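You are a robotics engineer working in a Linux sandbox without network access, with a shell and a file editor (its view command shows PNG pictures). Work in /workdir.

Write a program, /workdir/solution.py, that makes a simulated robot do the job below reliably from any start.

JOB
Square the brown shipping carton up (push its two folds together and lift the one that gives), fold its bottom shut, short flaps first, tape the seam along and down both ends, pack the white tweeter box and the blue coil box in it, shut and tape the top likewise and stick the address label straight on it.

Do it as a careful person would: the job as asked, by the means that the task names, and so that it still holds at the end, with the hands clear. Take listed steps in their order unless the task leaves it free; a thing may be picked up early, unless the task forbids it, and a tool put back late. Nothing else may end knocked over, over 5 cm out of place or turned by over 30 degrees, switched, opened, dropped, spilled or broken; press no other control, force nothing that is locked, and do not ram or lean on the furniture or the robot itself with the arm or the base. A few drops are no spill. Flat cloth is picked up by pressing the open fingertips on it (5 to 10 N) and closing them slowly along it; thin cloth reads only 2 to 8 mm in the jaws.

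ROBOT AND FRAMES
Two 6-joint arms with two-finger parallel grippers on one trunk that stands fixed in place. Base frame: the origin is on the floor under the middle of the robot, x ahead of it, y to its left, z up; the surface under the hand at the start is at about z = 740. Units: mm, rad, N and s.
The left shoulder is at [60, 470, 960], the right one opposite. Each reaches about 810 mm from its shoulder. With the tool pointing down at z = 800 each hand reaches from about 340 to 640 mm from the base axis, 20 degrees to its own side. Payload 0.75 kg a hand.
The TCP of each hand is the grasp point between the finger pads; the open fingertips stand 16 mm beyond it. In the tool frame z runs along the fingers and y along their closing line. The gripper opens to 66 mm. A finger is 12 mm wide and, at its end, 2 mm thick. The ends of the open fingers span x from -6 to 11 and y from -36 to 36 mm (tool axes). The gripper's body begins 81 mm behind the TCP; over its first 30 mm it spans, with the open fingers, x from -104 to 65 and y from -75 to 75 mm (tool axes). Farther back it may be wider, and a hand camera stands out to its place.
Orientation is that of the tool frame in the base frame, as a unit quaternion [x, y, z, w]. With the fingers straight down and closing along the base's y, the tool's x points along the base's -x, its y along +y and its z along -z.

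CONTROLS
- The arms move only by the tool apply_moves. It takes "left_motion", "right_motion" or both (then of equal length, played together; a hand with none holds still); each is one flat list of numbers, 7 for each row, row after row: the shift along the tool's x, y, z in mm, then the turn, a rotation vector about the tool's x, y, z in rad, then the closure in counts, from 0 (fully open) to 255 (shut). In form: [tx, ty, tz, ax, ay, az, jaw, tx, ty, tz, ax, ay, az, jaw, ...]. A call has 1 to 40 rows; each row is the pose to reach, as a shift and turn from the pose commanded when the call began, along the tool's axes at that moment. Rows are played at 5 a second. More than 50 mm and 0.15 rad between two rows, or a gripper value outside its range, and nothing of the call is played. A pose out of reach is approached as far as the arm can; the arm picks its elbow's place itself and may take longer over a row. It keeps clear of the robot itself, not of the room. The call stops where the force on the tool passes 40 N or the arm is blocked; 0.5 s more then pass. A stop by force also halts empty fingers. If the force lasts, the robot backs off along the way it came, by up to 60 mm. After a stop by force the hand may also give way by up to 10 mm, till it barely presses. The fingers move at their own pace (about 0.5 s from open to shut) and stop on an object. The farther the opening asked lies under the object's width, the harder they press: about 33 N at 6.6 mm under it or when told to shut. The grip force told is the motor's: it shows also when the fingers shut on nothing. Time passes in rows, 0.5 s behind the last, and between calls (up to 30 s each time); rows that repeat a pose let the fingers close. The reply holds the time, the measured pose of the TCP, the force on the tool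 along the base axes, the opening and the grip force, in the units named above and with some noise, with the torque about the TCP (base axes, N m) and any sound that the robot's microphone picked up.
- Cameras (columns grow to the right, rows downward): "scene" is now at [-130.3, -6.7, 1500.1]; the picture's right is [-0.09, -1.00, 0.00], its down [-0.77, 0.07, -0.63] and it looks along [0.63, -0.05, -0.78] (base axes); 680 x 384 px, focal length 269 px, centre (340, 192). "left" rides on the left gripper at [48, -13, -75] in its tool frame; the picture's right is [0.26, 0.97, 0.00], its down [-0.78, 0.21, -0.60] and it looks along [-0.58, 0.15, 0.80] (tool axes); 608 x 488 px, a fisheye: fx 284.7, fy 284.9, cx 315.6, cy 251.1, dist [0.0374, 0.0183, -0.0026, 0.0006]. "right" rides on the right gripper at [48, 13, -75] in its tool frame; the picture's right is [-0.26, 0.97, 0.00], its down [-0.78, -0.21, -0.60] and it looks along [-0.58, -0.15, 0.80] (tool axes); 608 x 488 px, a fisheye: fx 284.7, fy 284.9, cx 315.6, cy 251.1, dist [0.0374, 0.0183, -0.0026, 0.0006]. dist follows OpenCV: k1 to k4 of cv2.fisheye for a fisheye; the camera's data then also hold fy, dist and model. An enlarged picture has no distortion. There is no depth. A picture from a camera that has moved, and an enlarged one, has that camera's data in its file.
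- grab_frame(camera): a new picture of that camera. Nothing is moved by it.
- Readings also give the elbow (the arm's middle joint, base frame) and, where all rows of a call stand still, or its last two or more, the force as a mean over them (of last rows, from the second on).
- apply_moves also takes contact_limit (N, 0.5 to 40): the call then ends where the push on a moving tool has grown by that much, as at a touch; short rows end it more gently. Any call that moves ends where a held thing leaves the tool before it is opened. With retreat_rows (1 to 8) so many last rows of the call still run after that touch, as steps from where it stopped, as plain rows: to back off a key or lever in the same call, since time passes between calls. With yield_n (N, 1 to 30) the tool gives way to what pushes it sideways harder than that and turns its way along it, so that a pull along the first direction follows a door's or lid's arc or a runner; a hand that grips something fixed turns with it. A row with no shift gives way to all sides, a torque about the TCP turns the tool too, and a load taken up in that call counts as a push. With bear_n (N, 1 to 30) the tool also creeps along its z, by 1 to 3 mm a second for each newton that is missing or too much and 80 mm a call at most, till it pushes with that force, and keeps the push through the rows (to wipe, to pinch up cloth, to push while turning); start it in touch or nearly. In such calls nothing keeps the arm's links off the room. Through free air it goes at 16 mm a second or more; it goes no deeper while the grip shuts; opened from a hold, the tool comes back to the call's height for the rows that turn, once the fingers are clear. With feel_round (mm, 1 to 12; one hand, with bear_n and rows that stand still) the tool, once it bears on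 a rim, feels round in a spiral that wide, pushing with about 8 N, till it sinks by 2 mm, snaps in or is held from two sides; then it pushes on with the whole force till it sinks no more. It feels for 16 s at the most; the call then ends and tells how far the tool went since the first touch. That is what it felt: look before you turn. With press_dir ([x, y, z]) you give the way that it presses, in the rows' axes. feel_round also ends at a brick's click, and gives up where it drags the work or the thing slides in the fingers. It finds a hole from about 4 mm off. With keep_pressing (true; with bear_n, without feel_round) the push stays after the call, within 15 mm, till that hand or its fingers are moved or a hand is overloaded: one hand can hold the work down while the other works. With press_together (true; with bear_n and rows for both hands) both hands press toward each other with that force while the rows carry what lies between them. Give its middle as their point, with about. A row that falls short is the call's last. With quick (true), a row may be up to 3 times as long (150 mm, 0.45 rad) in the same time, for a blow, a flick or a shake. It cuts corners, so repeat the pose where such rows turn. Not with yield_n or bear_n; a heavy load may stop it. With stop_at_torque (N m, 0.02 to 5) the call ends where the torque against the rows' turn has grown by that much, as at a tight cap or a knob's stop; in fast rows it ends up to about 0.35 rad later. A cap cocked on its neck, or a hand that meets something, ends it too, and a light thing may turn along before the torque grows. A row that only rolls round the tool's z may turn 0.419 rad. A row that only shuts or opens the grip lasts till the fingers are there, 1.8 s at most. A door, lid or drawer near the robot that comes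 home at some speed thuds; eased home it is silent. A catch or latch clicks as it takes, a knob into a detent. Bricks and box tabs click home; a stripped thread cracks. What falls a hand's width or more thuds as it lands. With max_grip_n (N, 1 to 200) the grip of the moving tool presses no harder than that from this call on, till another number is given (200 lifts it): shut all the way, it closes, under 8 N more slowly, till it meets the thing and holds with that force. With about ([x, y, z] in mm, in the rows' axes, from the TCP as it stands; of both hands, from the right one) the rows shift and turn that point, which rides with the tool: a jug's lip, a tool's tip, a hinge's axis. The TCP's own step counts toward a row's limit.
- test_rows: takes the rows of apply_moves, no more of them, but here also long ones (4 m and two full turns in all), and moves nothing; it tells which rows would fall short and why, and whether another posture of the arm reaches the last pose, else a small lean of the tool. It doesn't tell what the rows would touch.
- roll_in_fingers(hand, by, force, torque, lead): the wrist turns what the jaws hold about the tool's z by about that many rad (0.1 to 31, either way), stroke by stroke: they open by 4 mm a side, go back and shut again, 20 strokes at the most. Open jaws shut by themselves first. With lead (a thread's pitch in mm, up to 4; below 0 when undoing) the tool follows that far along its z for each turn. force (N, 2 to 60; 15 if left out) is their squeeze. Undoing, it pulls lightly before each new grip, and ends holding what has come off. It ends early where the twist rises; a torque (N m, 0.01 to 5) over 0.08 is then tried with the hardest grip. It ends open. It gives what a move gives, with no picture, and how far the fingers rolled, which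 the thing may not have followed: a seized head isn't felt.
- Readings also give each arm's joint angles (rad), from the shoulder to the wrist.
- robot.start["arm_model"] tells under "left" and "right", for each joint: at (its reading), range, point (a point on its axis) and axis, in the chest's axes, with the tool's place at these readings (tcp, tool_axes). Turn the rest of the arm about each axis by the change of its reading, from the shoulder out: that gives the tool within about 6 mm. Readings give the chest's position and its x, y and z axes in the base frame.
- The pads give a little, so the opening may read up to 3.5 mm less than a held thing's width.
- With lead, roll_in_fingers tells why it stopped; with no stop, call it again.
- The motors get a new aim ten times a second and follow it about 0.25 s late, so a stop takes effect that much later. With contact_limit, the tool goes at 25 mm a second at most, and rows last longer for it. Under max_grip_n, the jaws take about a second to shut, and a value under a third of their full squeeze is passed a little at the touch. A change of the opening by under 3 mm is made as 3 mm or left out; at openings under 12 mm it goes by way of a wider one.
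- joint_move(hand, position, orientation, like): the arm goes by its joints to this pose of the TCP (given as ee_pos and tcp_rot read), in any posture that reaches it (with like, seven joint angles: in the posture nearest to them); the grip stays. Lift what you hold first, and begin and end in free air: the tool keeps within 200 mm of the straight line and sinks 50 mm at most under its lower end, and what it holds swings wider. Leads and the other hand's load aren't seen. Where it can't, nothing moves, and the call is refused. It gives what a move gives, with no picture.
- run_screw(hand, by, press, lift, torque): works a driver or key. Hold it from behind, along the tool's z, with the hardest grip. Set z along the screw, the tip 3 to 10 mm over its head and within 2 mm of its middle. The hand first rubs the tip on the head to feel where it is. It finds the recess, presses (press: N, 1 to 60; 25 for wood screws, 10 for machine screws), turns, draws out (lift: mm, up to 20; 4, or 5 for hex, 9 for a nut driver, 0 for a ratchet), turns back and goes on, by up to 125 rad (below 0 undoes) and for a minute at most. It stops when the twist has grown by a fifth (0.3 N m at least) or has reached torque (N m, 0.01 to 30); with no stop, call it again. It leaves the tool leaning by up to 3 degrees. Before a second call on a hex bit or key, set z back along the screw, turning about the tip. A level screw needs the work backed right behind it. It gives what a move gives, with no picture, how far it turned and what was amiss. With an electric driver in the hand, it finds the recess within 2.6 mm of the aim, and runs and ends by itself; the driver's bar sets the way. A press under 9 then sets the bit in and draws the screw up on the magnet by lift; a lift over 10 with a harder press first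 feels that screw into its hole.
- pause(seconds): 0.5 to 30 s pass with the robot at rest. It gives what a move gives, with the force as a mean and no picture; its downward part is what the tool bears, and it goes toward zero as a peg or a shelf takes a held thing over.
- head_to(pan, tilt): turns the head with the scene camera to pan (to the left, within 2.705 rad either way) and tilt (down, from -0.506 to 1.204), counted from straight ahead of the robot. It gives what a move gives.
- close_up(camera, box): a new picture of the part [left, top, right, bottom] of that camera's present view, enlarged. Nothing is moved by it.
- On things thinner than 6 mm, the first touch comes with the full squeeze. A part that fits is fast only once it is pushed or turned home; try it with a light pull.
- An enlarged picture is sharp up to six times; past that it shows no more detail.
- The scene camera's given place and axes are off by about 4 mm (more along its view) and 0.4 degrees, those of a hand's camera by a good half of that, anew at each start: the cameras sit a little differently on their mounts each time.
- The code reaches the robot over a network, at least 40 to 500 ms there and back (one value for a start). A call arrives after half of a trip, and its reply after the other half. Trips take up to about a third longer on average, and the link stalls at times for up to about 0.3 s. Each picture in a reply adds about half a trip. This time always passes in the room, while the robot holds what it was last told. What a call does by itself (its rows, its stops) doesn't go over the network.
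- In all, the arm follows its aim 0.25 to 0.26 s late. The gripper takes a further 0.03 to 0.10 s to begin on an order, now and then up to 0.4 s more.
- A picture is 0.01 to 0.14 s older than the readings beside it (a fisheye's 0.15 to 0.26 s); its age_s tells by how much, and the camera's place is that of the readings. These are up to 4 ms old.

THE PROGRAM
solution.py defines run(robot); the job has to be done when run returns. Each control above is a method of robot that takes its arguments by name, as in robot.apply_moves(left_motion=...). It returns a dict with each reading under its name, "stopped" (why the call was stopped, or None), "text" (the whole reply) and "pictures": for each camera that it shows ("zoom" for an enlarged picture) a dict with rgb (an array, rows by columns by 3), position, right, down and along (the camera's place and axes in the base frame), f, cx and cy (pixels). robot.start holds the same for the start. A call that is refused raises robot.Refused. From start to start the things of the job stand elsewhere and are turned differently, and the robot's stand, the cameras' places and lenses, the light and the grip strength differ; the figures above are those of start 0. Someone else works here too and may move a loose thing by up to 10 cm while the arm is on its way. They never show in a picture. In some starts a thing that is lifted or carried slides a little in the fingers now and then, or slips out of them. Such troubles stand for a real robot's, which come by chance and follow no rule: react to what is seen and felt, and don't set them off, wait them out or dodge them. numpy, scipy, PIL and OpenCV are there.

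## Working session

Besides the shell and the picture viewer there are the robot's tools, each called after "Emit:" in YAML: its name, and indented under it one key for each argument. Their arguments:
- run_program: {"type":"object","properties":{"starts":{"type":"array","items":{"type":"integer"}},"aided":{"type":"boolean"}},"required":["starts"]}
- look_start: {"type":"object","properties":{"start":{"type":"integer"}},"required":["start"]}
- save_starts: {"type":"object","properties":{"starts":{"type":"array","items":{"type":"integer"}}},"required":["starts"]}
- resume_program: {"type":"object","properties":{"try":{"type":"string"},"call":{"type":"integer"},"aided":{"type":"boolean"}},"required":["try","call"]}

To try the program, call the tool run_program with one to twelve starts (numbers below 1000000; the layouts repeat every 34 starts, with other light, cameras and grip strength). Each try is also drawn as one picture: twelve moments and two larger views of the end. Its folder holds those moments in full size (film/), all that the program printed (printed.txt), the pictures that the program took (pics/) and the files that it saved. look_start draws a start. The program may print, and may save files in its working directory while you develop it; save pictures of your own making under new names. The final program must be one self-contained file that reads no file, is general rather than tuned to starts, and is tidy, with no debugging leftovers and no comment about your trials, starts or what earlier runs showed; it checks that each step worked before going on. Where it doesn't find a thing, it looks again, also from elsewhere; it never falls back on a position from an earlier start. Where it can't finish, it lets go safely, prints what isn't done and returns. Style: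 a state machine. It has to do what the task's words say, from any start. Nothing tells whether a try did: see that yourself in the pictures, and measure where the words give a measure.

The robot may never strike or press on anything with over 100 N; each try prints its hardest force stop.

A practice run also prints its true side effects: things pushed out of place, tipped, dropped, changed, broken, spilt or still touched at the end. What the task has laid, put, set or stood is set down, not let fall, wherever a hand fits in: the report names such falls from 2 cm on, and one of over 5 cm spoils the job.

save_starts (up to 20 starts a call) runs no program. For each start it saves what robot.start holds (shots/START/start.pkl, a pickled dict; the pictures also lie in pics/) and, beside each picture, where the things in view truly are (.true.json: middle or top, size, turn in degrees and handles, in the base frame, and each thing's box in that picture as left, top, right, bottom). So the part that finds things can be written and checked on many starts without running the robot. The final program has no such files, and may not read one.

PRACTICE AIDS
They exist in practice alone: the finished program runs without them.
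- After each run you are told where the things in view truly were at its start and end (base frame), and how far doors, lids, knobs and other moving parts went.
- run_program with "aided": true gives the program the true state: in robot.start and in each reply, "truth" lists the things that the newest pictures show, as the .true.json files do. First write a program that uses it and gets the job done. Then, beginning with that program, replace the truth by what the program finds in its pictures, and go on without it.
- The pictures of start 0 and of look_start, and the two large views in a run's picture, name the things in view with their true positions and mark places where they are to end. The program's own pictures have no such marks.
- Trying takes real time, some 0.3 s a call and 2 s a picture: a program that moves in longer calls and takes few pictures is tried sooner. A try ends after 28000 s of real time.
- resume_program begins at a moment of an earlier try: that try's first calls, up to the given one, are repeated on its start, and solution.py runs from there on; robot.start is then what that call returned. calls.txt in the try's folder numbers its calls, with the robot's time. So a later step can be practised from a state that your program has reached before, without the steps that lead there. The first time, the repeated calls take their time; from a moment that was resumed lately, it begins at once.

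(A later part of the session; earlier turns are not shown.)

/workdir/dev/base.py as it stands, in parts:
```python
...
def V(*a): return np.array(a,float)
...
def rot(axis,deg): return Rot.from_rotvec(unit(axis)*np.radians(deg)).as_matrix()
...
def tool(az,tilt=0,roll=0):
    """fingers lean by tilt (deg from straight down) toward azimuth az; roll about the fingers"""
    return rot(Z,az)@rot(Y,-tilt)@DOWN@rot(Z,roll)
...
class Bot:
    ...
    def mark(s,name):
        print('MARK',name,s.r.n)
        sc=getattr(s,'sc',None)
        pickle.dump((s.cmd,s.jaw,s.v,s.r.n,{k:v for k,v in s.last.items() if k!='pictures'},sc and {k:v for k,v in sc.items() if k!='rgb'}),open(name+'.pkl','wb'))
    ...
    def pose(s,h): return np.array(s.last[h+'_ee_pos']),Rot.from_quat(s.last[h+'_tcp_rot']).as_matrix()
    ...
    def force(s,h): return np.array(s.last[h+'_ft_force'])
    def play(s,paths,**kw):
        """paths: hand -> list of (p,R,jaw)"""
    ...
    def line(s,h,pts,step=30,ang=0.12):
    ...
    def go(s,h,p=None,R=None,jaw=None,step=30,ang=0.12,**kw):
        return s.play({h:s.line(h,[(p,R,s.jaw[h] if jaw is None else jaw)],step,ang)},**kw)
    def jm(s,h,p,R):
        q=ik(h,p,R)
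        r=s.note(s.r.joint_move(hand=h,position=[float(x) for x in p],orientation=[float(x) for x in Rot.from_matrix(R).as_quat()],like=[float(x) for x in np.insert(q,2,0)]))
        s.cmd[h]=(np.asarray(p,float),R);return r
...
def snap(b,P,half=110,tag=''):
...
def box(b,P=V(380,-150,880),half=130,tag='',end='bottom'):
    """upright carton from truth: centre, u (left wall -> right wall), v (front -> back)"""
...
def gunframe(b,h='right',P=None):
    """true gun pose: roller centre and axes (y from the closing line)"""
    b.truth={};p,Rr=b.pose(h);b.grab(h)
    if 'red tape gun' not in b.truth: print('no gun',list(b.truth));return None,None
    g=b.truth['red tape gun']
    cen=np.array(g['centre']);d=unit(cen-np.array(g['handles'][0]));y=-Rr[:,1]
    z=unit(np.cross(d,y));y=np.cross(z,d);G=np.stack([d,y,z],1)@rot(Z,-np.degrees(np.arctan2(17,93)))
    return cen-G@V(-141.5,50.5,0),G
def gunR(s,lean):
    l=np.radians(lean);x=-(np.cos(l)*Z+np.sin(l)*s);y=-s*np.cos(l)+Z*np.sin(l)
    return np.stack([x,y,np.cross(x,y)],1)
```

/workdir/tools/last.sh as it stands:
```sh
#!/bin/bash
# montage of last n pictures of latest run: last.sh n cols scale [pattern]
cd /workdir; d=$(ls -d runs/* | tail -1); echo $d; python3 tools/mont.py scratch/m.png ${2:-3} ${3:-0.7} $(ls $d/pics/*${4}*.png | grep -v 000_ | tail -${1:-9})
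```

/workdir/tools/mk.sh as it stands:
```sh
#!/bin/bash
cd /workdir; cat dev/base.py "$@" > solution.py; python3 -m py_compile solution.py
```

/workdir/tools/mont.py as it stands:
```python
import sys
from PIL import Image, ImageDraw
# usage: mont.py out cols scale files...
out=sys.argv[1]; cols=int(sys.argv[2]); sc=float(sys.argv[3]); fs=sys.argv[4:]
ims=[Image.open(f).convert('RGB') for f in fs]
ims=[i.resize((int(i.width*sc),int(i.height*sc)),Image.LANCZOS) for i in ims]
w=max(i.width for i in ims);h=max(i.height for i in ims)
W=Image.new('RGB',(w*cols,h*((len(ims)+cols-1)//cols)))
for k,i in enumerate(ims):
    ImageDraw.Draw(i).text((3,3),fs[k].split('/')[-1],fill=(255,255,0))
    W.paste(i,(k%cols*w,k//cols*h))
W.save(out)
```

Emit:
resume_program:
  try: "039_start27"
  call: 177
  aided: true

```text
start 27: the program crashed; ended at 612 s after 4 calls; force stops 0; side effects: ship carton back bottom is still touched; ship carton front bottom is still touched; picture: runs/040_start27/film.png
truly, at the start (base frame, mm): brown shipping carton middle [383.0, -249.0, 742.0], turned -73.0 degrees; white tweeter box middle [339.0, 22.0, 769.0], turned 93.0 degrees; brown shipping carton inside top [340.0, -262.0, 818.0], turned -73.0 degrees; blue coil box middle [330.0, 111.0, 765.0], turned 97.0 degrees; address label middle [507.0, 14.0, 815.0], turned -123.0 degrees; orange parts tray middle [335.0, 66.0, 746.0], turned 95.0 degrees; label feeder middle [529.0, -1.0, 777.0], turned -123.0 degrees; brown shipping carton back wall middle [427.0, -392.0, 751.0], turned to 178.0 degrees (shut 90.0, open 0.0); brown shipping carton back top flap middle [512.0, -365.0, 751.0], turned to 0.0 degrees (shut 90.0, open 0.0); brown shipping carton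 back bottom flap middle [343.0, -418.0, 751.0], turned to 0.0 degrees (shut 90.0, open 0.0); brown shipping carton left top flap middle [453.0, -190.0, 748.0], turned to 0.0 degrees (shut 90.0, open 0.0); brown shipping carton left wall middle [372.0, -215.0, 748.0], turned to 2.0 degrees (shut 90.0, open 0.0); brown shipping carton front top flap middle [467.0, -222.0, 742.0], turned to 0.0 degrees (shut 90.0, open 0.0); brown shipping carton front bottom flap middle [298.0, -275.0, 742.0], turned to 0.0 degrees (shut 90.0, open 0.0); red tape gun middle [460.0, -595.0, 769.0], turned 10.0 degrees; brown shipping carton left bottom flap middle [291.0, -241.0, 748.0], turned to 0.0 degrees (shut 90.0, open 0.0)
truly, at the end (base frame, mm): brown shipping carton middle [283.0, -198.0, 866.0], turned -104.0 degrees; white tweeter box middle [335.0, 41.0, 769.0], turned 77.0 degrees; brown shipping carton inside top [358.0, -217.0, 911.0], turned -104.0 degrees; blue coil box middle [330.0, 111.0, 765.0], turned 97.0 degrees; address label middle [507.0, 14.0, 815.0], turned -123.0 degrees; brown shipping carton left bottom flap middle [374.0, -148.0, 913.0], turned to 90.2 degrees (shut 90.0, open 0.0); brown shipping carton front bottom flap middle [319.0, -208.0, 926.0], turned to 75.9 degrees (shut 90.0, open 0.0); brown shipping carton left wall middle [385.0, -112.0, 866.0], turned to 87.8 degrees (shut 90.0, open 0.0); brown shipping carton back bottom flap middle [394.0, -232.0, 922.0], turned to 83.3 degrees (shut 90.0, open 0.0); brown shipping carton back wall middle [431.0, -242.0, 866.0], turned to 92.2 degrees (shut 90.0, open 0.0); brown shipping carton right bottom flap middle [340.0, -292.0, 908.0], turned to 97.7 degrees (shut 90.0, open 0.0); brown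 shipping carton left top flap middle [385.0, -112.0, 782.0], turned to -0.0 degrees (shut 90.0, open 0.0); brown shipping carton front top flap middle [281.0, -198.0, 778.0], turned to -3.3 degrees (shut 90.0, open 0.0); brown shipping carton right wall middle [329.0, -328.0, 866.0], turned to 87.8 degrees (shut 90.0, open 0.0); brown shipping carton right top flap middle [329.0, -328.0, 782.0], turned to 0.0 degrees (shut 90.0, open 0.0); label feeder middle [529.0, -1.0, 777.0], turned -123.0 degrees
truly, parts that move: brown shipping carton back wall turns from 90 (shut) to 0 (open) degrees: 178 at the start, 92.2 to 178 on the way, 92.2 at the end; brown shipping carton back top flap turns from 90 (shut) to 0 (open) degrees: 0 at the start, 0 to 3 on the way, 3 at the end; brown shipping carton back bottom flap turns from 90 (shut) to 0 (open) degrees: 0 at the start, 0 to 89.9 on the way, 83.3 at the end; brown shipping carton left top flap turns from 90 (shut) to 0 (open) degrees: 0 at the start, 0 to 0 on the way, -0 at the end; brown shipping carton left wall turns from 90 (shut) to 0 (open) degrees: 2 at the start, 2 to 87.8 on the way, 87.8 at the end; brown shipping carton front top flap turns from 90 (shut) to 0 (open) degrees: 0 at the start, -3.7 to 0 on the way, -3.3 at the end; brown shipping carton front bottom flap turns from 90 (shut) to 0 (open) degrees: 0 at the start, 0 to 90.4 on the way, 75.9 at the end; brown shipping carton left bottom flap turns from 90 (shut) to 0 (open) degrees: 0 at the start, 0 to 92.6 on the way, 90.2 at the end
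[220.6  45.4  51.5]
WARN r min [-157.  -75.   72.    0.   48. -110.] max [  0.  17. 182.  72. 126. 147.] step 26 
no gun ['C', 'white tweeter box', 'C inside', 'blue coil box', 'address label', 'C left bottom flap', 'C front bottom flap', 'C left wall', 'C back bottom flap', 'C back wall', 'C right bottom flap', 'C left top flap', 'C front top flap', 'C right wall', 'C right top flap', 'label feeder']
Traceback (most recent call last):
  File "solution.py", line 204, in run
    O,G=look('pre');pc,Rc=b.cmd[R];T[:]=[Rc.T@(O-pc),Rc.T@G]
    ^^^
TypeError: cannot unpack non-iterable NoneType object
```

```bash
cd /workdir && tools/last.sh 2 2 1 zoom
```

```text
runs/040_start27ls: cannot access 'runs/040_start27/pics/*zoom*.png': No such file or directory
Traceback (most recent call last):
  File "/workdir/tools/mont.py", line 7, in <module>
    w=max(i.width for i in ims);h=max(i.height for i in ims)
ValueError: max() iterable argument is empty
```

View /workdir/scratch/m.png

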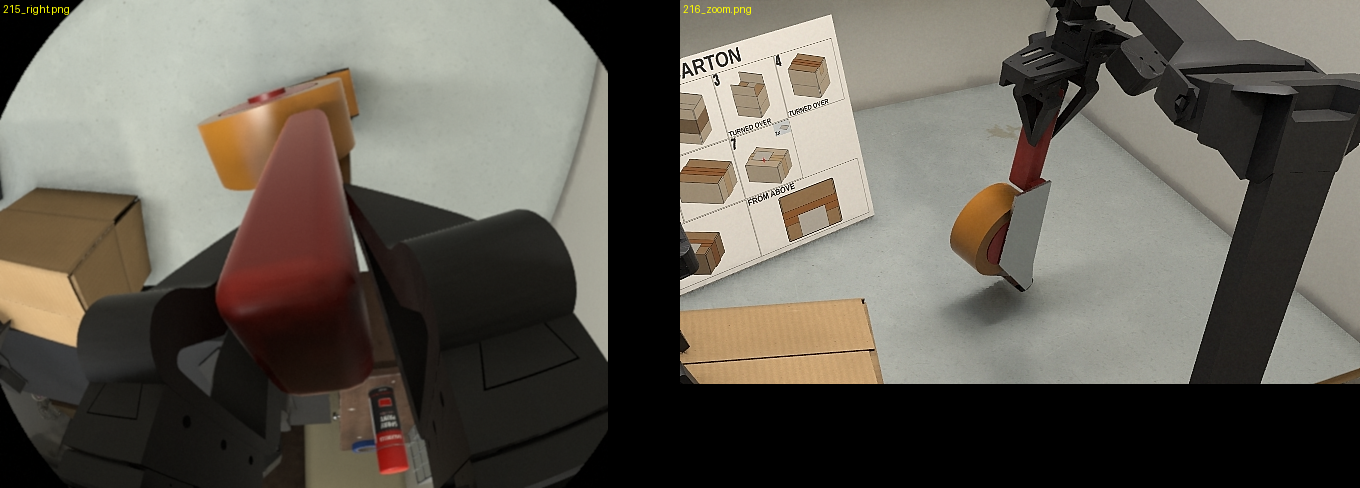

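```bash
cd /workdir && tail -22 runs/039_start27/calls.txt | cut -c1-150; tail -6 runs/040_start27/calls.txt | cut -c1-150; ls runs/040_start27/pics; python3 tools/mont.py scratch/m.png 2 0.8 runs/040_start27/pics/*right.png
```

```text
157 575.1 s close_up
158 577.5 s apply_moves
159 577.6 s close_up
160 580.6 s apply_moves
161 580.7 s close_up
162 583.0 s apply_moves
163 583.2 s close_up
164 584.5 s apply_moves
165 586.2 s joint_move
166 589.5 s apply_moves
167 591.5 s apply_moves
168 596.8 s apply_moves
169 596.9 s grab_frame
170 599.2 s apply_moves
171 599.3 s grab_frame
172 601.6 s apply_moves
173 601.8 s grab_frame
174 604.1 s apply_moves
175 604.3 s grab_frame
176 606.0 s apply_moves
177 606.1 s grab_frame
178 606.4 s close_up
176 602.9 s apply_moves
177 603.1 s grab_frame
178 603.3 s grab_frame
179 610.4 s apply_moves
180 611.3 s apply_moves
181 611.5 s grab_frame
216_right.json
216_right.png
217_right.json
217_right.png
220_right.json
220_right.png
```

View /workdir/scratch/m.png

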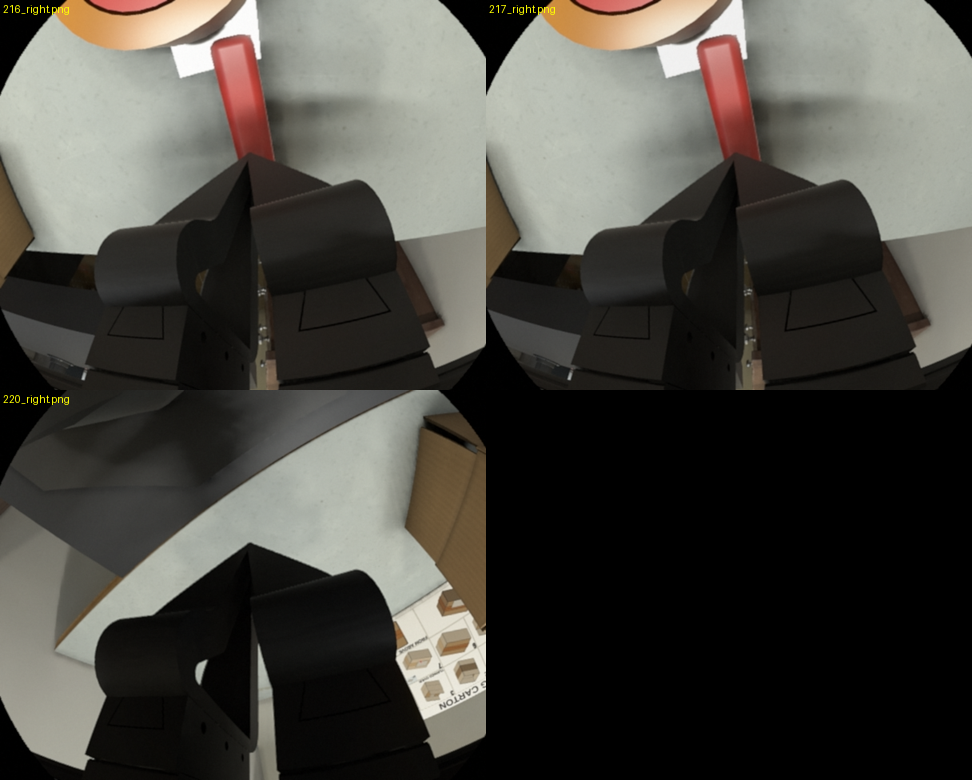

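```bash
cd /workdir
cat > dev/e25.py <<'E'
def run(robot):
    b=Bot(robot,'033_start27/held');L,R='left','right'
    yaw=10;x=rot(Z,yaw)@X;h=V(371,-628,769)
    Rg=tool(yaw,0,180)
    b.go(R,V(*b.cmd[R][0][:2],1100))
    b.jm(R,h+Z*250,Rg)
    b.play({R:b.line(R,[(h+Z*60,Rg,0),(h-Z*5,Rg,0)],step=20)})
    b.play({R:[(h-Z*5,Rg,255)]*5})
    o=h+x*235
    b.play({R:b.line(R,[(o-x*235*np.cos(a)+Z*235*np.sin(a),Rg) for a in np.radians([15,30,45,55,62])]+[(o-x*110+Z*260,Rg)],step=15)})
    b.play({R:[b.cmd[R]+(255,)]*12},max_grip_n=8)
    b.play({R:[b.cmd[R]+(255,)]*5},max_grip_n=200)
    c=V(357,-219.5,919);u=rot(Z,-104)@X;s=-u
    O,G=gunframe(b);p,Rr=b.pose(R);T=[Rr.T@(O-p),Rr.T@G];print(T[0])
    if T[0][2]<200: return
    def tp(O,G): Rt=G@T[1].T;return (O-Rt@T[0],Rt,255)
    def P(a,z,lean): return tp(c+s*a+Z*z,gunR(s,lean))
    def look(tag):
        O,G=gunframe(b)
        if O is None: return
        p,Rr=b.pose(R);print(tag,'roller',V((O-c)@s,(O-c)@np.cross(Z,s),O[2]-c[2]),'lean %.0f side %.0f'%(-np.degrees(np.arcsin(G[:,0]@s)),np.degrees(np.arcsin(G[2,2]))),'inhand',Rr.T@(O-p),'F',b.force(R),[(k,t) for k,t in b.truth.items() if 'tape' in k and 'gun' not in k] or '')
        return O,G
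    b.play({R:b.line(R,[(V(400,-520,1100),tool(10+78,0,180)),(V(330,-470,1100),tool(10+156,0,180)),P(-160,-50,-45)],step=15,ang=0.1)})
    for k in range(2):
        O,G=look('pre');pc,Rc=b.cmd[R];T[:]=[Rc.T@(O-pc),Rc.T@G]
        b.play({R:b.line(R,[P(-150,-50,-45)],step=10,ang=0.06)})
    look('pre');b.v=dict(T=T);b.mark('pre')
    for a,z,l in ((-126,-50,-45),(-116,-50,-45),(-116,-25,-45),(-116,0,-45),(-112,14,-45),(-100,14,-30),(-70,10,-20),(-40,10,-20)):
        b.play({R:b.line(R,[P(a,z,l)],step=5,ang=0.04)});look((a,z))
    box(b);b.mark('mid');snap(b,c,70)
E
tools/mk.sh dev/e25.py
```

```text
(no output)
```

Emit:
resume_program:
  try: "033_start27"
  call: 163
  aided: true

```text
start 27: the program ran to its end; ended at 632 s after 32 calls; force stops 0; side effects: ship carton back bottom is still touched; ship carton front bottom is still touched; ship gun is still touched; picture: runs/041_start27/film.png
truly, at the start (base frame, mm): brown shipping carton middle [383.0, -249.0, 742.0], turned -73.0 degrees; white tweeter box middle [339.0, 22.0, 769.0], turned 93.0 degrees; brown shipping carton inside top [340.0, -262.0, 818.0], turned -73.0 degrees; blue coil box middle [330.0, 111.0, 765.0], turned 97.0 degrees; address label middle [507.0, 14.0, 815.0], turned -123.0 degrees; orange parts tray middle [335.0, 66.0, 746.0], turned 95.0 degrees; label feeder middle [529.0, -1.0, 777.0], turned -123.0 degrees; brown shipping carton back wall middle [427.0, -392.0, 751.0], turned to 178.0 degrees (shut 90.0, open 0.0); brown shipping carton back top flap middle [512.0, -365.0, 751.0], turned to 0.0 degrees (shut 90.0, open 0.0); brown shipping carton back bottom flap middle [343.0, -418.0, 751.0], turned to 0.0 degrees (shut 90.0, open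 0.0); brown shipping carton left top flap middle [453.0, -190.0, 748.0], turned to 0.0 degrees (shut 90.0, open 0.0); brown shipping carton left wall middle [372.0, -215.0, 748.0], turned to 2.0 degrees (shut 90.0, open 0.0); brown shipping carton front top flap middle [467.0, -222.0, 742.0], turned to 0.0 degrees (shut 90.0, open 0.0); brown shipping carton front bottom flap middle [298.0, -275.0, 742.0], turned to 0.0 degrees (shut 90.0, open 0.0); red tape gun middle [460.0, -595.0, 769.0], turned 10.0 degrees; brown shipping carton left bottom flap middle [291.0, -241.0, 748.0], turned to 0.0 degrees (shut 90.0, open 0.0)
truly, at the end (base frame, mm): brown shipping carton middle [300.0, -196.0, 868.0], turned -99.0 degrees; white tweeter box middle [335.0, 41.0, 769.0], turned 77.0 degrees; brown shipping carton inside top [375.0, -207.0, 913.0], turned -99.0 degrees; blue coil box middle [330.0, 111.0, 765.0], turned 97.0 degrees; address label middle [507.0, 14.0, 815.0], turned -123.0 degrees; brown shipping carton left bottom flap middle [385.0, -138.0, 912.0], turned to 92.5 degrees (shut 90.0, open 0.0); brown shipping carton left wall middle [393.0, -101.0, 866.0], turned to 87.4 degrees (shut 90.0, open 0.0); brown shipping carton front bottom flap middle [337.0, -201.0, 919.0], turned to 90.4 degrees (shut 90.0, open 0.0); brown shipping carton back bottom flap middle [412.0, -220.0, 920.0], turned to 89.3 degrees (shut 90.0, open 0.0); red tape gun middle [327.0, -392.0, 1031.0], turned 58.0 degrees; brown shipping carton back wall middle [450.0, -227.0, 869.0], turned to 92.6 degrees (shut 90.0, open 0.0); brown shipping carton right bottom flap middle [364.0, -284.0, 912.0], turned to 97.7 degrees (shut 90.0, open 0.0); brown shipping carton left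 top flap middle [393.0, -103.0, 781.0], turned to -0.0 degrees (shut 90.0, open 0.0); brown shipping carton front top flap middle [294.0, -197.0, 780.0], turned to -8.4 degrees (shut 90.0, open 0.0); brown shipping carton right wall middle [357.0, -322.0, 871.0], turned to 87.4 degrees (shut 90.0, open 0.0); brown shipping carton right top flap middle [357.0, -324.0, 786.0], turned to 0.0 degrees (shut 90.0, open 0.0)
truly, parts that move: brown shipping carton back wall turns from 90 (shut) to 0 (open) degrees: 178 at the start, 92.6 to 178 on the way, 92.6 at the end; brown shipping carton back top flap turns from 90 (shut) to 0 (open) degrees: 0 at the start, 0 to 2.5 on the way, 2.5 at the end; brown shipping carton back bottom flap turns from 90 (shut) to 0 (open) degrees: 0 at the start, 0 to 89.9 on the way, 89.3 at the end; brown shipping carton left top flap turns from 90 (shut) to 0 (open) degrees: 0 at the start, 0 to 0 on the way, -0 at the end; brown shipping carton left wall turns from 90 (shut) to 0 (open) degrees: 2 at the start, 2 to 87.4 on the way, 87.4 at the end; brown shipping carton front top flap turns from 90 (shut) to 0 (open) degrees: 0 at the start, -8.4 to 0 on the way, -8.4 at the end; brown shipping carton front bottom flap turns from 90 (shut) to 0 (open) degrees: 0 at the start, 0 to 90.4 on the way, 90.4 at the end; brown shipping carton left bottom flap turns from 90 (shut) to 0 (open) degrees: 0 at the start, 0 to 92.6 on the way, 92.5 at the end
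[ 20.2  45.  243.7]
pre roller [-184.3    7.7  -77.2] lean -39 side -0 inhand [ 26.2  16.9 246.8] F [ 2.8 -0.3  0.9] 
pre roller [-151.     0.7  -52.5] lean -45 side 0 inhand [ 27.3  16.8 248.2] F [ 1.7 -2.4  0.7] 
pre roller [-147.6    4.   -47.9] lean -46 side 1 inhand [ 29.7  18.6 246.9] F [-1.3  2.1 -2.5] 
MARK pre 177
(-126, -50) roller [-126.5    4.8  -53. ] lean -46 side 2 inhand [ 27.9  14.2 248.5] F [  8.6 -12.9  -1.7] 
(-116, -50) roller [-126.3    3.6  -62.4] lean -43 side 2 inhand [ 26.7   6.1 248.5] F [  6.9 -15.   -1.4] 
(-116, -25) roller [-125.8    4.6  -45.3] lean -42 side 2 inhand [ 24.9   2.1 249.1] F [ -1.7  -3.6 -14.6] 
(-116, 0) roller [-125.5    4.1  -20.6] lean -42 side 2 inhand [ 26.3   1.6 249.7] F [ -1.3  -2.4 -14.2] 
(-112, 14) roller [-124.     3.    -8.8] lean -41 side 2 inhand [ 25.7  -0.4 250.1] F [ -1.2  -3.2 -14.3] 
(-100, 14) roller [-122.9   -4.1  -13. ] lean -24 side 1 inhand [ 15.7  -8.  250.9] F [ -1.8  -6.  -10.8] 
(-70, 10) roller [-117.2  -16.2  -15.4] lean -10 side -1 inhand [ 13.5 -12.3 250.4] F [-12.7 -11.2 -13.9] 
(-40, 10) roller [-113.1  -18.3  -25. ] lean -5 side -2 inhand [ 13.1 -35.4 250.1] F [-13.2 -14.7 -13.4] 
BOX  [ 374.5 -211.5  868.5] yaw -99.0 tilt 90 th [87.4] bb=89 fb=90 ft=-8 lb=92 rb=98 
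MARK mid 194
SNAP  bb=89 fb=90 ft=-8 lb=92 lw=87 rb=98 rw=87 th=87 C ([300, -196, 868], -99, 90) I [375, -207, 913]
```

```bash
cd /workdir && tools/last.sh 2 2 1 zoom
```

```text
runs/041_start27
```

View /workdir/scratch/m.png

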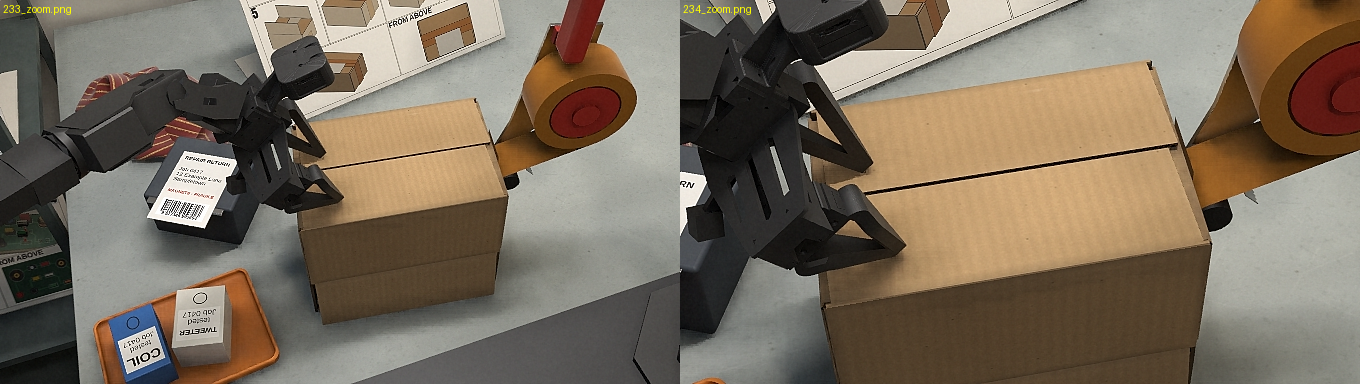

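View /workdir/runs/041_start27/film.png

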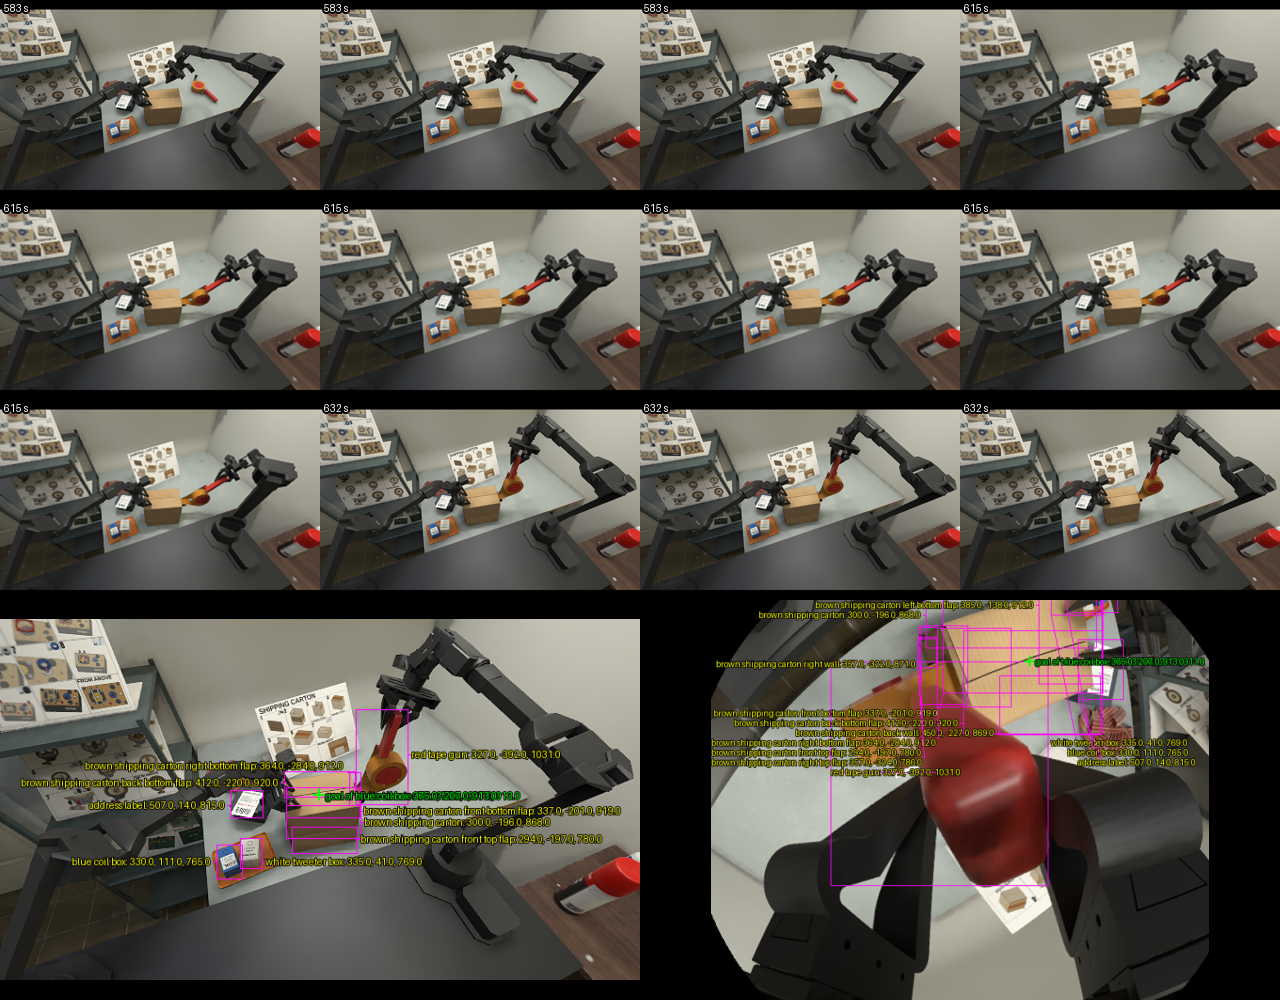

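```bash
cd /workdir
cat >> dev/base.py <<'E'
class GunT:
    """roller control from the true state (practice only)"""
    def __init__(g,b,c,s,T): g.b,g.c,g.s,g.T=b,c,s,T;g.w=np.cross(Z,s)
    def P(g,a,z,lean,w=0):
        Rt=gunR(g.s,lean)@g.T[1].T;return (g.c+g.s*a+Z*z+g.w*w-Rt@g.T[0],Rt,255)
    def go(g,a,z,lean,w=0,step=5):
        b=g.b;b.play({'right':b.line('right',[g.P(a,z,lean,w)],step=step,ang=0.04)});return g.look((a,z,lean))
    def look(g,tag=''):
        b=g.b;O,G=gunframe(b)
        if O is None: return
        p,Rr=b.pose('right');d=O-g.c;r=V(d@g.s,d@g.w,d[2])
        fl=[int(b.truth[k]['now']) for k in ('C front bottom flap','C back bottom flap') if k in b.truth]
        print(tag,'rol',r.round(),'ln %.0f sd %.0f'%(-np.degrees(np.arcsin(G[:,0]@g.s)),np.degrees(np.arcsin(G[2,2]))),'in',(Rr.T@(O-p)).round(),fl,b.truth['C inside']['top'] if 'C inside' in b.truth else '',[(k,t) for k,t in b.truth.items() if 'tape' in k and 'gun' not in k] or '')
        return r
E
cat > dev/e26.py <<'E'
def run(robot):
    b=Bot(robot,'041_start27/pre');L,R='left','right'
    c=V(357,-219.5,919);u=rot(Z,-104)@X;s=-u
    g=GunT(b,c,s,b.v['T']);g.look()
    for a,z,l in ((-126,-45,-45),(-105,-40,-45),(-105,-5,-45),(-105,25,-45),(-105,45,-45),(-95,55,-45),(-70,30,-35),(-50,10,-25)):
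        r=g.go(a,z,l)
    print(b.last['text'])
    box(b);b.mark('mid');snap(b,c,70)
E
tools/mk.sh dev/e26.py
```

```text
(no output)
```

Emit:
resume_program:
  try: "041_start27"
  call: 177
  aided: true

```text
start 27: the program ran to its end; ended at 632 s after 19 calls; force stops 0; side effects: ship carton back bottom is still touched; ship carton front bottom is still touched; ship gun is still touched; picture: runs/042_start27/film.png
truly, at the start (base frame, mm): brown shipping carton middle [383.0, -249.0, 742.0], turned -73.0 degrees; white tweeter box middle [339.0, 22.0, 769.0], turned 93.0 degrees; brown shipping carton inside top [340.0, -262.0, 818.0], turned -73.0 degrees; blue coil box middle [330.0, 111.0, 765.0], turned 97.0 degrees; address label middle [507.0, 14.0, 815.0], turned -123.0 degrees; orange parts tray middle [335.0, 66.0, 746.0], turned 95.0 degrees; label feeder middle [529.0, -1.0, 777.0], turned -123.0 degrees; brown shipping carton back wall middle [427.0, -392.0, 751.0], turned to 178.0 degrees (shut 90.0, open 0.0); brown shipping carton back top flap middle [512.0, -365.0, 751.0], turned to 0.0 degrees (shut 90.0, open 0.0); brown shipping carton back bottom flap middle [343.0, -418.0, 751.0], turned to 0.0 degrees (shut 90.0, open 0.0); brown shipping carton left top flap middle [453.0, -190.0, 748.0], turned to 0.0 degrees (shut 90.0, open 0.0); brown shipping carton left wall middle [372.0, -215.0, 748.0], turned to 2.0 degrees (shut 90.0, open 0.0); brown shipping carton front top flap middle [467.0, -222.0, 742.0], turned to 0.0 degrees (shut 90.0, open 0.0); brown shipping carton front bottom flap middle [298.0, -275.0, 742.0], turned to 0.0 degrees (shut 90.0, open 0.0); red tape gun middle [460.0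, -595.0, 769.0], turned 10.0 degrees; brown shipping carton left bottom flap middle [291.0, -241.0, 748.0], turned to 0.0 degrees (shut 90.0, open 0.0)
truly, at the end (base frame, mm): brown shipping carton middle [292.0, -194.0, 867.0], turned -104.0 degrees; white tweeter box middle [335.0, 41.0, 769.0], turned 77.0 degrees; brown shipping carton inside top [367.0, -211.0, 912.0], turned -104.0 degrees; blue coil box middle [330.0, 111.0, 765.0], turned 97.0 degrees; address label middle [507.0, 14.0, 815.0], turned -123.0 degrees; brown shipping carton left bottom flap middle [382.0, -143.0, 912.0], turned to 92.5 degrees (shut 90.0, open 0.0); brown shipping carton left wall middle [393.0, -107.0, 866.0], turned to 87.4 degrees (shut 90.0, open 0.0); brown shipping carton front bottom flap middle [329.0, -202.0, 918.0], turned to 90.4 degrees (shut 90.0, open 0.0); brown shipping carton back bottom flap middle [403.0, -227.0, 919.0], turned to 89.2 degrees (shut 90.0, open 0.0); brown shipping carton back wall middle [440.0, -237.0, 868.0], turned to 92.6 degrees (shut 90.0, open 0.0); red tape gun middle [310.0, -401.0, 999.0], turned 120.0 degrees; brown shipping carton left top flap middle [392.0, -108.0, 781.0], turned to -0.0 degrees (shut 90.0, open 0.0); brown shipping carton right bottom flap middle [350.0, -287.0, 910.0], turned to 97.7 degrees (shut 90.0, open 0.0); brown shipping carton front top flap middle [287.0, -194.0, 779.0], turned to -7.0 degrees (shut 90.0, open 0.0); brown shipping carton right wall middle [339.0, -324.0, 869.0], turned to 87.4 degrees (shut 90.0, open 0.0); brown shipping carton right top flap middle [339.0, -325.0, 784.0], turned to 0.0 degrees (shut 90.0, open 0.0)
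truly, parts that move: brown shipping carton back wall turns from 90 (shut) to 0 (open) degrees: 178 at the start, 92.6 to 178 on the way, 92.6 at the end; brown shipping carton back top flap turns from 90 (shut) to 0 (open) degrees: 0 at the start, 0 to 0 on the way, 0 at the end; brown shipping carton back bottom flap turns from 90 (shut) to 0 (open) degrees: 0 at the start, 0 to 89.9 on the way, 89.2 at the end; brown shipping carton left top flap turns from 90 (shut) to 0 (open) degrees: 0 at the start, 0 to 0 on the way, -0 at the end; brown shipping carton left wall turns from 90 (shut) to 0 (open) degrees: 2 at the start, 2 to 87.4 on the way, 87.4 at the end; brown shipping carton front top flap turns from 90 (shut) to 0 (open) degrees: 0 at the start, -7 to 0 on the way, -7 at the end; brown shipping carton front bottom flap turns from 90 (shut) to 0 (open) degrees: 0 at the start, 0 to 90.4 on the way, 90.4 at the end; brown shipping carton left bottom flap turns from 90 (shut) to 0 (open) degrees: 0 at the start, 0 to 92.6 on the way, 92.5 at the end
 rol [-134.   31.  -66.] ln -45 sd 6 in [ 56.  15. 269.] [90, 89] [358.0, -216.0, 911.0] 
(-126, -45, -45) rol [-125.   35.  -77.] ln -41 sd 7 in [ 56.  -2. 270.] [90, 89] [358.0, -216.0, 911.0] 
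(-105, -40, -45) rol [-124.   34.  -92.] ln -36 sd 7 in [ 56. -20. 271.] [90, 89] [361.0, -214.0, 911.0] 
(-105, -5, -45) rol [-122.   35.  -63.] ln -36 sd 7 in [ 54. -20. 271.] [90, 89] [363.0, -213.0, 911.0] 
(-105, 25, -45) rol [-121.   31.  -33.] ln -36 sd 7 in [ 52. -20. 272.] [90, 89] [364.0, -213.0, 911.0] 
(-105, 45, -45) rol [-120.   30.  -11.] ln -36 sd 7 in [ 52. -19. 271.] [90, 89] [365.0, -212.0, 912.0] 
(-95, 55, -45) rol [-118.   27.   -8.] ln -35 sd 7 in [ 51. -26. 272.] [90, 89] [366.0, -212.0, 912.0] 
(-70, 30, -35) rol [-119.   27.  -40.] ln -20 sd 8 in [ 49. -48. 269.] [90, 89] [366.0, -212.0, 912.0] 
(-50, 10, -25) rol [-119.   21.  -53.] ln -7 sd 7 in [ 44. -56. 269.] [90, 89] [367.0, -211.0, 912.0] 
clock: 631.0
left_ee_pos: [370.9, -127.0, 940.8]
left_tcp_rot: [0.664, 0.658, -0.255, 0.248]
left_ft_force: [-0.3, 1.1, 12.6]
left_moment: [0.04, 0.28, 0.05]
left_finger_gap: 66.0
left_grasp_force: 0.1
left_joint angles: [0.977, 0.829, 0.0, 0.836, 0.504, 0.913, -0.799]
left_elbow: [205.9, 253.1, 1119.0]
right_ee_pos: [333.6, -407.1, 1131.4]
right_tcp_rot: [0.123, 0.966, 0.225, 0.028]
right_ft_force: [-12.0, -8.8, -13.6]
right_moment: [-1.49, 0.96, 0.61]
right_finger_gap: 29.4
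right_grasp_force: 33.0
right_joint angles: [-0.091, -0.337, 0.0, 1.749, 0.454, 1.646, 0.216]
right_elbow: [17.1, -466.0, 1263.1]
right joints allow a turn about the tool's z of: [2.793, -3.142]
chest position: [-0.3, -0.1, 960.0]
chest axes: [[1.0, 0.0, 0.0002], [0.0, 1.0, 0.0001], [-0.0002, -0.0001, 1.0]]
head pan, tilt: [-0.351, 0.848]
BOX  [ 366.  -215.5  867.5] yaw -104.0 tilt 90 th [87.4] bb=89 fb=90 ft=-7 lb=92 rb=98 
MARK mid 195
SNAP  bb=89 fb=90 ft=-7 lb=92 lw=87 rb=98 rw=87 th=87 C ([292, -194, 867], -104, 90) I [367, -211, 912]
```

```bash
cd /workdir && tools/last.sh 2 2 1 zoom
```

```text
runs/042_start27
```

View /workdir/scratch/m.png

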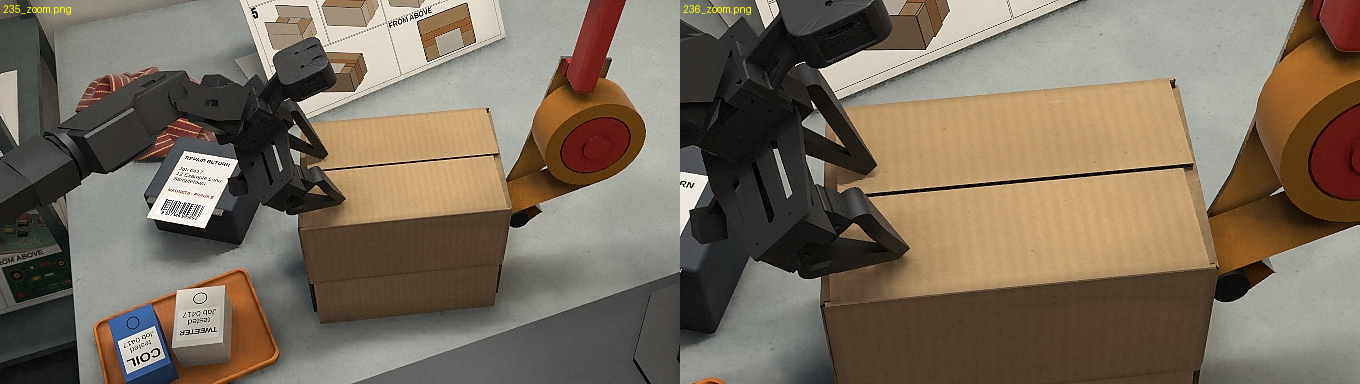

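```bash
cd /workdir && cat > dev/e26.py <<'E'
def run(robot):
    b=Bot(robot,'041_start27/pre');L,R='left','right'
    c=V(357,-219.5,919);u=rot(Z,-104)@X;s=-u
    g=GunT(b,c,s,b.v['T']);b.go(R,b.cmd[R][0]-s*20+Z*10)
    for k in range(2):
        O,G=gunframe(b);pc,Rc=b.cmd[R];g.T=[Rc.T@(O-pc),Rc.T@G];g.go(-145,-45,-45)
    r=g.go(-125,-40,-45);r=g.go(-110,-25,-45);z=-25
    while r[2]<8 and z<90:
        z+=15;r=g.go(-110,z,-45)
    b.mark('corner')
    a=r[0]+15;z=z-r[2]+12
    for da,dz,l in ((20,0,-40),(45,-15,-30),(75,-35,-20),(100,-45,-20)):
        r=g.go(a+da,z+dz,l)
    box(b);b.v['T']=g.T;b.mark('mid');snap(b,c,70)
E
tools/mk.sh dev/e26.py
```

```text
(no output)
```

Emit:
resume_program:
  try: "041_start27"
  call: 177
  aided: true

```text
start 27: the program ran to its end; ended at 640 s after 29 calls; force stops 0; side effects: ship carton back bottom is still touched; ship carton front bottom is still touched; ship gun is still touched; picture: runs/043_start27/film.png
truly, at the start (base frame, mm): brown shipping carton middle [383.0, -249.0, 742.0], turned -73.0 degrees; white tweeter box middle [339.0, 22.0, 769.0], turned 93.0 degrees; brown shipping carton inside top [340.0, -262.0, 818.0], turned -73.0 degrees; blue coil box middle [330.0, 111.0, 765.0], turned 97.0 degrees; address label middle [507.0, 14.0, 815.0], turned -123.0 degrees; orange parts tray middle [335.0, 66.0, 746.0], turned 95.0 degrees; label feeder middle [529.0, -1.0, 777.0], turned -123.0 degrees; brown shipping carton back wall middle [427.0, -392.0, 751.0], turned to 178.0 degrees (shut 90.0, open 0.0); brown shipping carton back top flap middle [512.0, -365.0, 751.0], turned to 0.0 degrees (shut 90.0, open 0.0); brown shipping carton back bottom flap middle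 [343.0, -418.0, 751.0], turned to 0.0 degrees (shut 90.0, open 0.0); brown shipping carton left top flap middle [453.0, -190.0, 748.0], turned to 0.0 degrees (shut 90.0, open 0.0); brown shipping carton left wall middle [372.0, -215.0, 748.0], turned to 2.0 degrees (shut 90.0, open 0.0); brown shipping carton front top flap middle [467.0, -222.0, 742.0], turned to 0.0 degrees (shut 90.0, open 0.0); brown shipping carton front bottom flap middle [298.0, -275.0, 742.0], turned to 0.0 degrees (shut 90.0, open 0.0); red tape gun middle [460.0, -595.0, 769.0], turned 10.0 degrees; brown shipping carton left bottom flap middle [291.0, -241.0, 748.0], turned to 0.0 degrees (shut 90.0, open 0.0)
truly, at the end (base frame, mm): brown shipping carton middle [284.0, -197.0, 866.0], turned -104.0 degrees; white tweeter box middle [335.0, 41.0, 769.0], turned 77.0 degrees; brown shipping carton inside top [358.0, -216.0, 911.0], turned -104.0 degrees; blue coil box middle [330.0, 111.0, 765.0], turned 97.0 degrees; address label middle [507.0, 14.0, 815.0], turned -123.0 degrees; brown shipping carton left bottom flap middle [374.0, -147.0, 911.0], turned to 92.5 degrees (shut 90.0, open 0.0); brown shipping carton left wall middle [385.0, -111.0, 866.0], turned to 87.4 degrees (shut 90.0, open 0.0); brown shipping carton front bottom flap middle [321.0, -206.0, 917.0], turned to 90.4 degrees (shut 90.0, open 0.0); brown shipping carton back bottom flap middle [394.0, -232.0, 917.0], turned to 90.0 degrees (shut 90.0, open 0.0); brown shipping carton back wall middle [431.0, -241.0, 866.0], turned to 92.6 degrees (shut 90.0, open 0.0); red tape gun middle [346.0, -296.0, 1036.0], turned 71.0 degrees; brown shipping carton left top flap middle [385.0, -111.0, 781.0], turned to -0.0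 degrees (shut 90.0, open 0.0); brown shipping carton right bottom flap middle [340.0, -291.0, 908.0], turned to 97.7 degrees (shut 90.0, open 0.0); brown shipping carton front top flap middle [281.0, -196.0, 778.0], turned to -4.1 degrees (shut 90.0, open 0.0); brown shipping carton right wall middle [329.0, -327.0, 866.0], turned to 87.4 degrees (shut 90.0, open 0.0); brown shipping carton right top flap middle [329.0, -327.0, 781.0], turned to 0.0 degrees (shut 90.0, open 0.0)
truly, parts that move: brown shipping carton back wall turns from 90 (shut) to 0 (open) degrees: 178 at the start, 92.6 to 178 on the way, 92.6 at the end; brown shipping carton back top flap turns from 90 (shut) to 0 (open) degrees: 0 at the start, 0 to 0 on the way, 0 at the end; brown shipping carton back bottom flap turns from 90 (shut) to 0 (open) degrees: 0 at the start, 0 to 90 on the way, 90 at the end; brown shipping carton left top flap turns from 90 (shut) to 0 (open) degrees: 0 at the start, 0 to 0 on the way, -0 at the end; brown shipping carton left wall turns from 90 (shut) to 0 (open) degrees: 2 at the start, 2 to 87.4 on the way, 87.4 at the end; brown shipping carton front top flap turns from 90 (shut) to 0 (open) degrees: 0 at the start, -4.2 to 0 on the way, -4.1 at the end; brown shipping carton front bottom flap turns from 90 (shut) to 0 (open) degrees: 0 at the start, 0 to 90.4 on the way, 90.4 at the end; brown shipping carton left bottom flap turns from 90 (shut) to 0 (open) degrees: 0 at the start, 0 to 92.5 on the way, 92.5 at the end
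(-145, -45, -45) rol [-149.    1.  -46.] ln -45 sd 1 in [ 57.  16. 267.] [90, 89] [358.0, -216.0, 911.0] 
(-145, -45, -45) rol [-145.   -1.  -43.] ln -45 sd -0 in [ 55.  18. 268.] [90, 89] [358.0, -216.0, 911.0] 
(-125, -40, -45) rol [-127.    1.  -40.] ln -45 sd -0 in [ 57.  16. 267.] [90, 89] [358.0, -216.0, 911.0] 
(-110, -25, -45) rol [-125.   -0.  -46.] ln -40 sd 0 in [ 55.  -1. 270.] [90, 89] [358.0, -216.0, 911.0] 
(-110, -10, -45) rol [-126.   -2.  -32.] ln -40 sd 0 in [ 55.  -2. 269.] [90, 89] [358.0, -216.0, 911.0] 
(-110, 5, -45) rol [-126.   -0.  -17.] ln -40 sd 1 in [ 56.  -2. 269.] [90, 89] [358.0, -216.0, 911.0] 
(-110, 20, -45) rol [-124.   -6.   -1.] ln -41 sd -0 in [ 52.  -1. 270.] [90, 89] [358.0, -216.0, 911.0] 
(-110, 35, -45) rol [-121.   -6.   17.] ln -41 sd -0 in [ 52.  -1. 270.] [90, 89] [358.0, -216.0, 911.0] 
MARK corner 196
(np.float64(-86.2007291375388), np.float64(30.43535581458309), -40) rol [-95.  -7.  15.] ln -36 sd -0 in [ 49.  -1. 271.] [90, 89] [358.0, -216.0, 911.0] 
(np.float64(-61.2007291375388), np.float64(15.43535581458309), -30) rol [-57. -11.  11.] ln -29 sd -1 in [ 45.  14. 271.] [90, 90] [358.0, -216.0, 911.0] 
(np.float64(-31.2007291375388), np.float64(-4.56464418541691), -20) rol [ -4. -12.  13.] ln -24 sd -2 in [ 46.  38. 267.] [90, 90] [358.0, -216.0, 911.0] 
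(np.float64(-6.200729137538801), np.float64(-14.56464418541691), -20) rol [ 31. -13.  12.] ln -26 sd -2 in [ 47.  47. 265.] [90, 90] [358.0, -216.0, 911.0] 
BOX  [ 357.5 -219.   866. ] yaw -104.0 tilt 90 th [87.4] bb=90 fb=90 ft=-4 lb=92 rb=98 
MARK mid 205
SNAP  bb=90 fb=90 ft=-4 lb=92 lw=87 rb=98 rw=87 th=87 C ([284, -197, 866], -104, 90) I [358, -216, 911]
```

```bash
cd /workdir && tools/last.sh 2 2 1 zoom
```

```text
runs/043_start27
```

View /workdir/scratch/m.png

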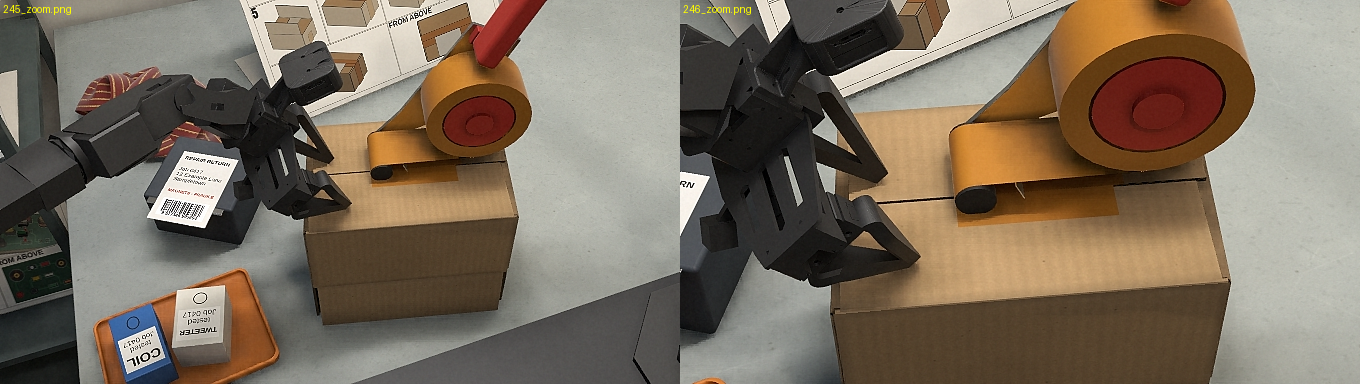

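```bash
cd /workdir
ls runs/043_start27/pics/*.png | tr '\n' ' '; python3 tools/mont.py scratch/m.png 3 0.8 $(ls runs/043_start27/pics/*right.png | tail -9 | sed -n '1p;3p;4p;5p;6p;7p')
```

```text
runs/043_start27/pics/217_right.png runs/043_start27/pics/219_right.png runs/043_start27/pics/221_right.png runs/043_start27/pics/222_right.png runs/043_start27/pics/224_right.png runs/043_start27/pics/226_right.png runs/043_start27/pics/228_right.png runs/043_start27/pics/230_right.png runs/043_start27/pics/232_right.png runs/043_start27/pics/234_right.png runs/043_start27/pics/236_right.png runs/043_start27/pics/238_right.png runs/043_start27/pics/240_right.png runs/043_start27/pics/242_right.png runs/043_start27/pics/244_right.png runs/043_start27/pics/245_zoom.png runs/043_start27/pics/246_zoom.png 
```

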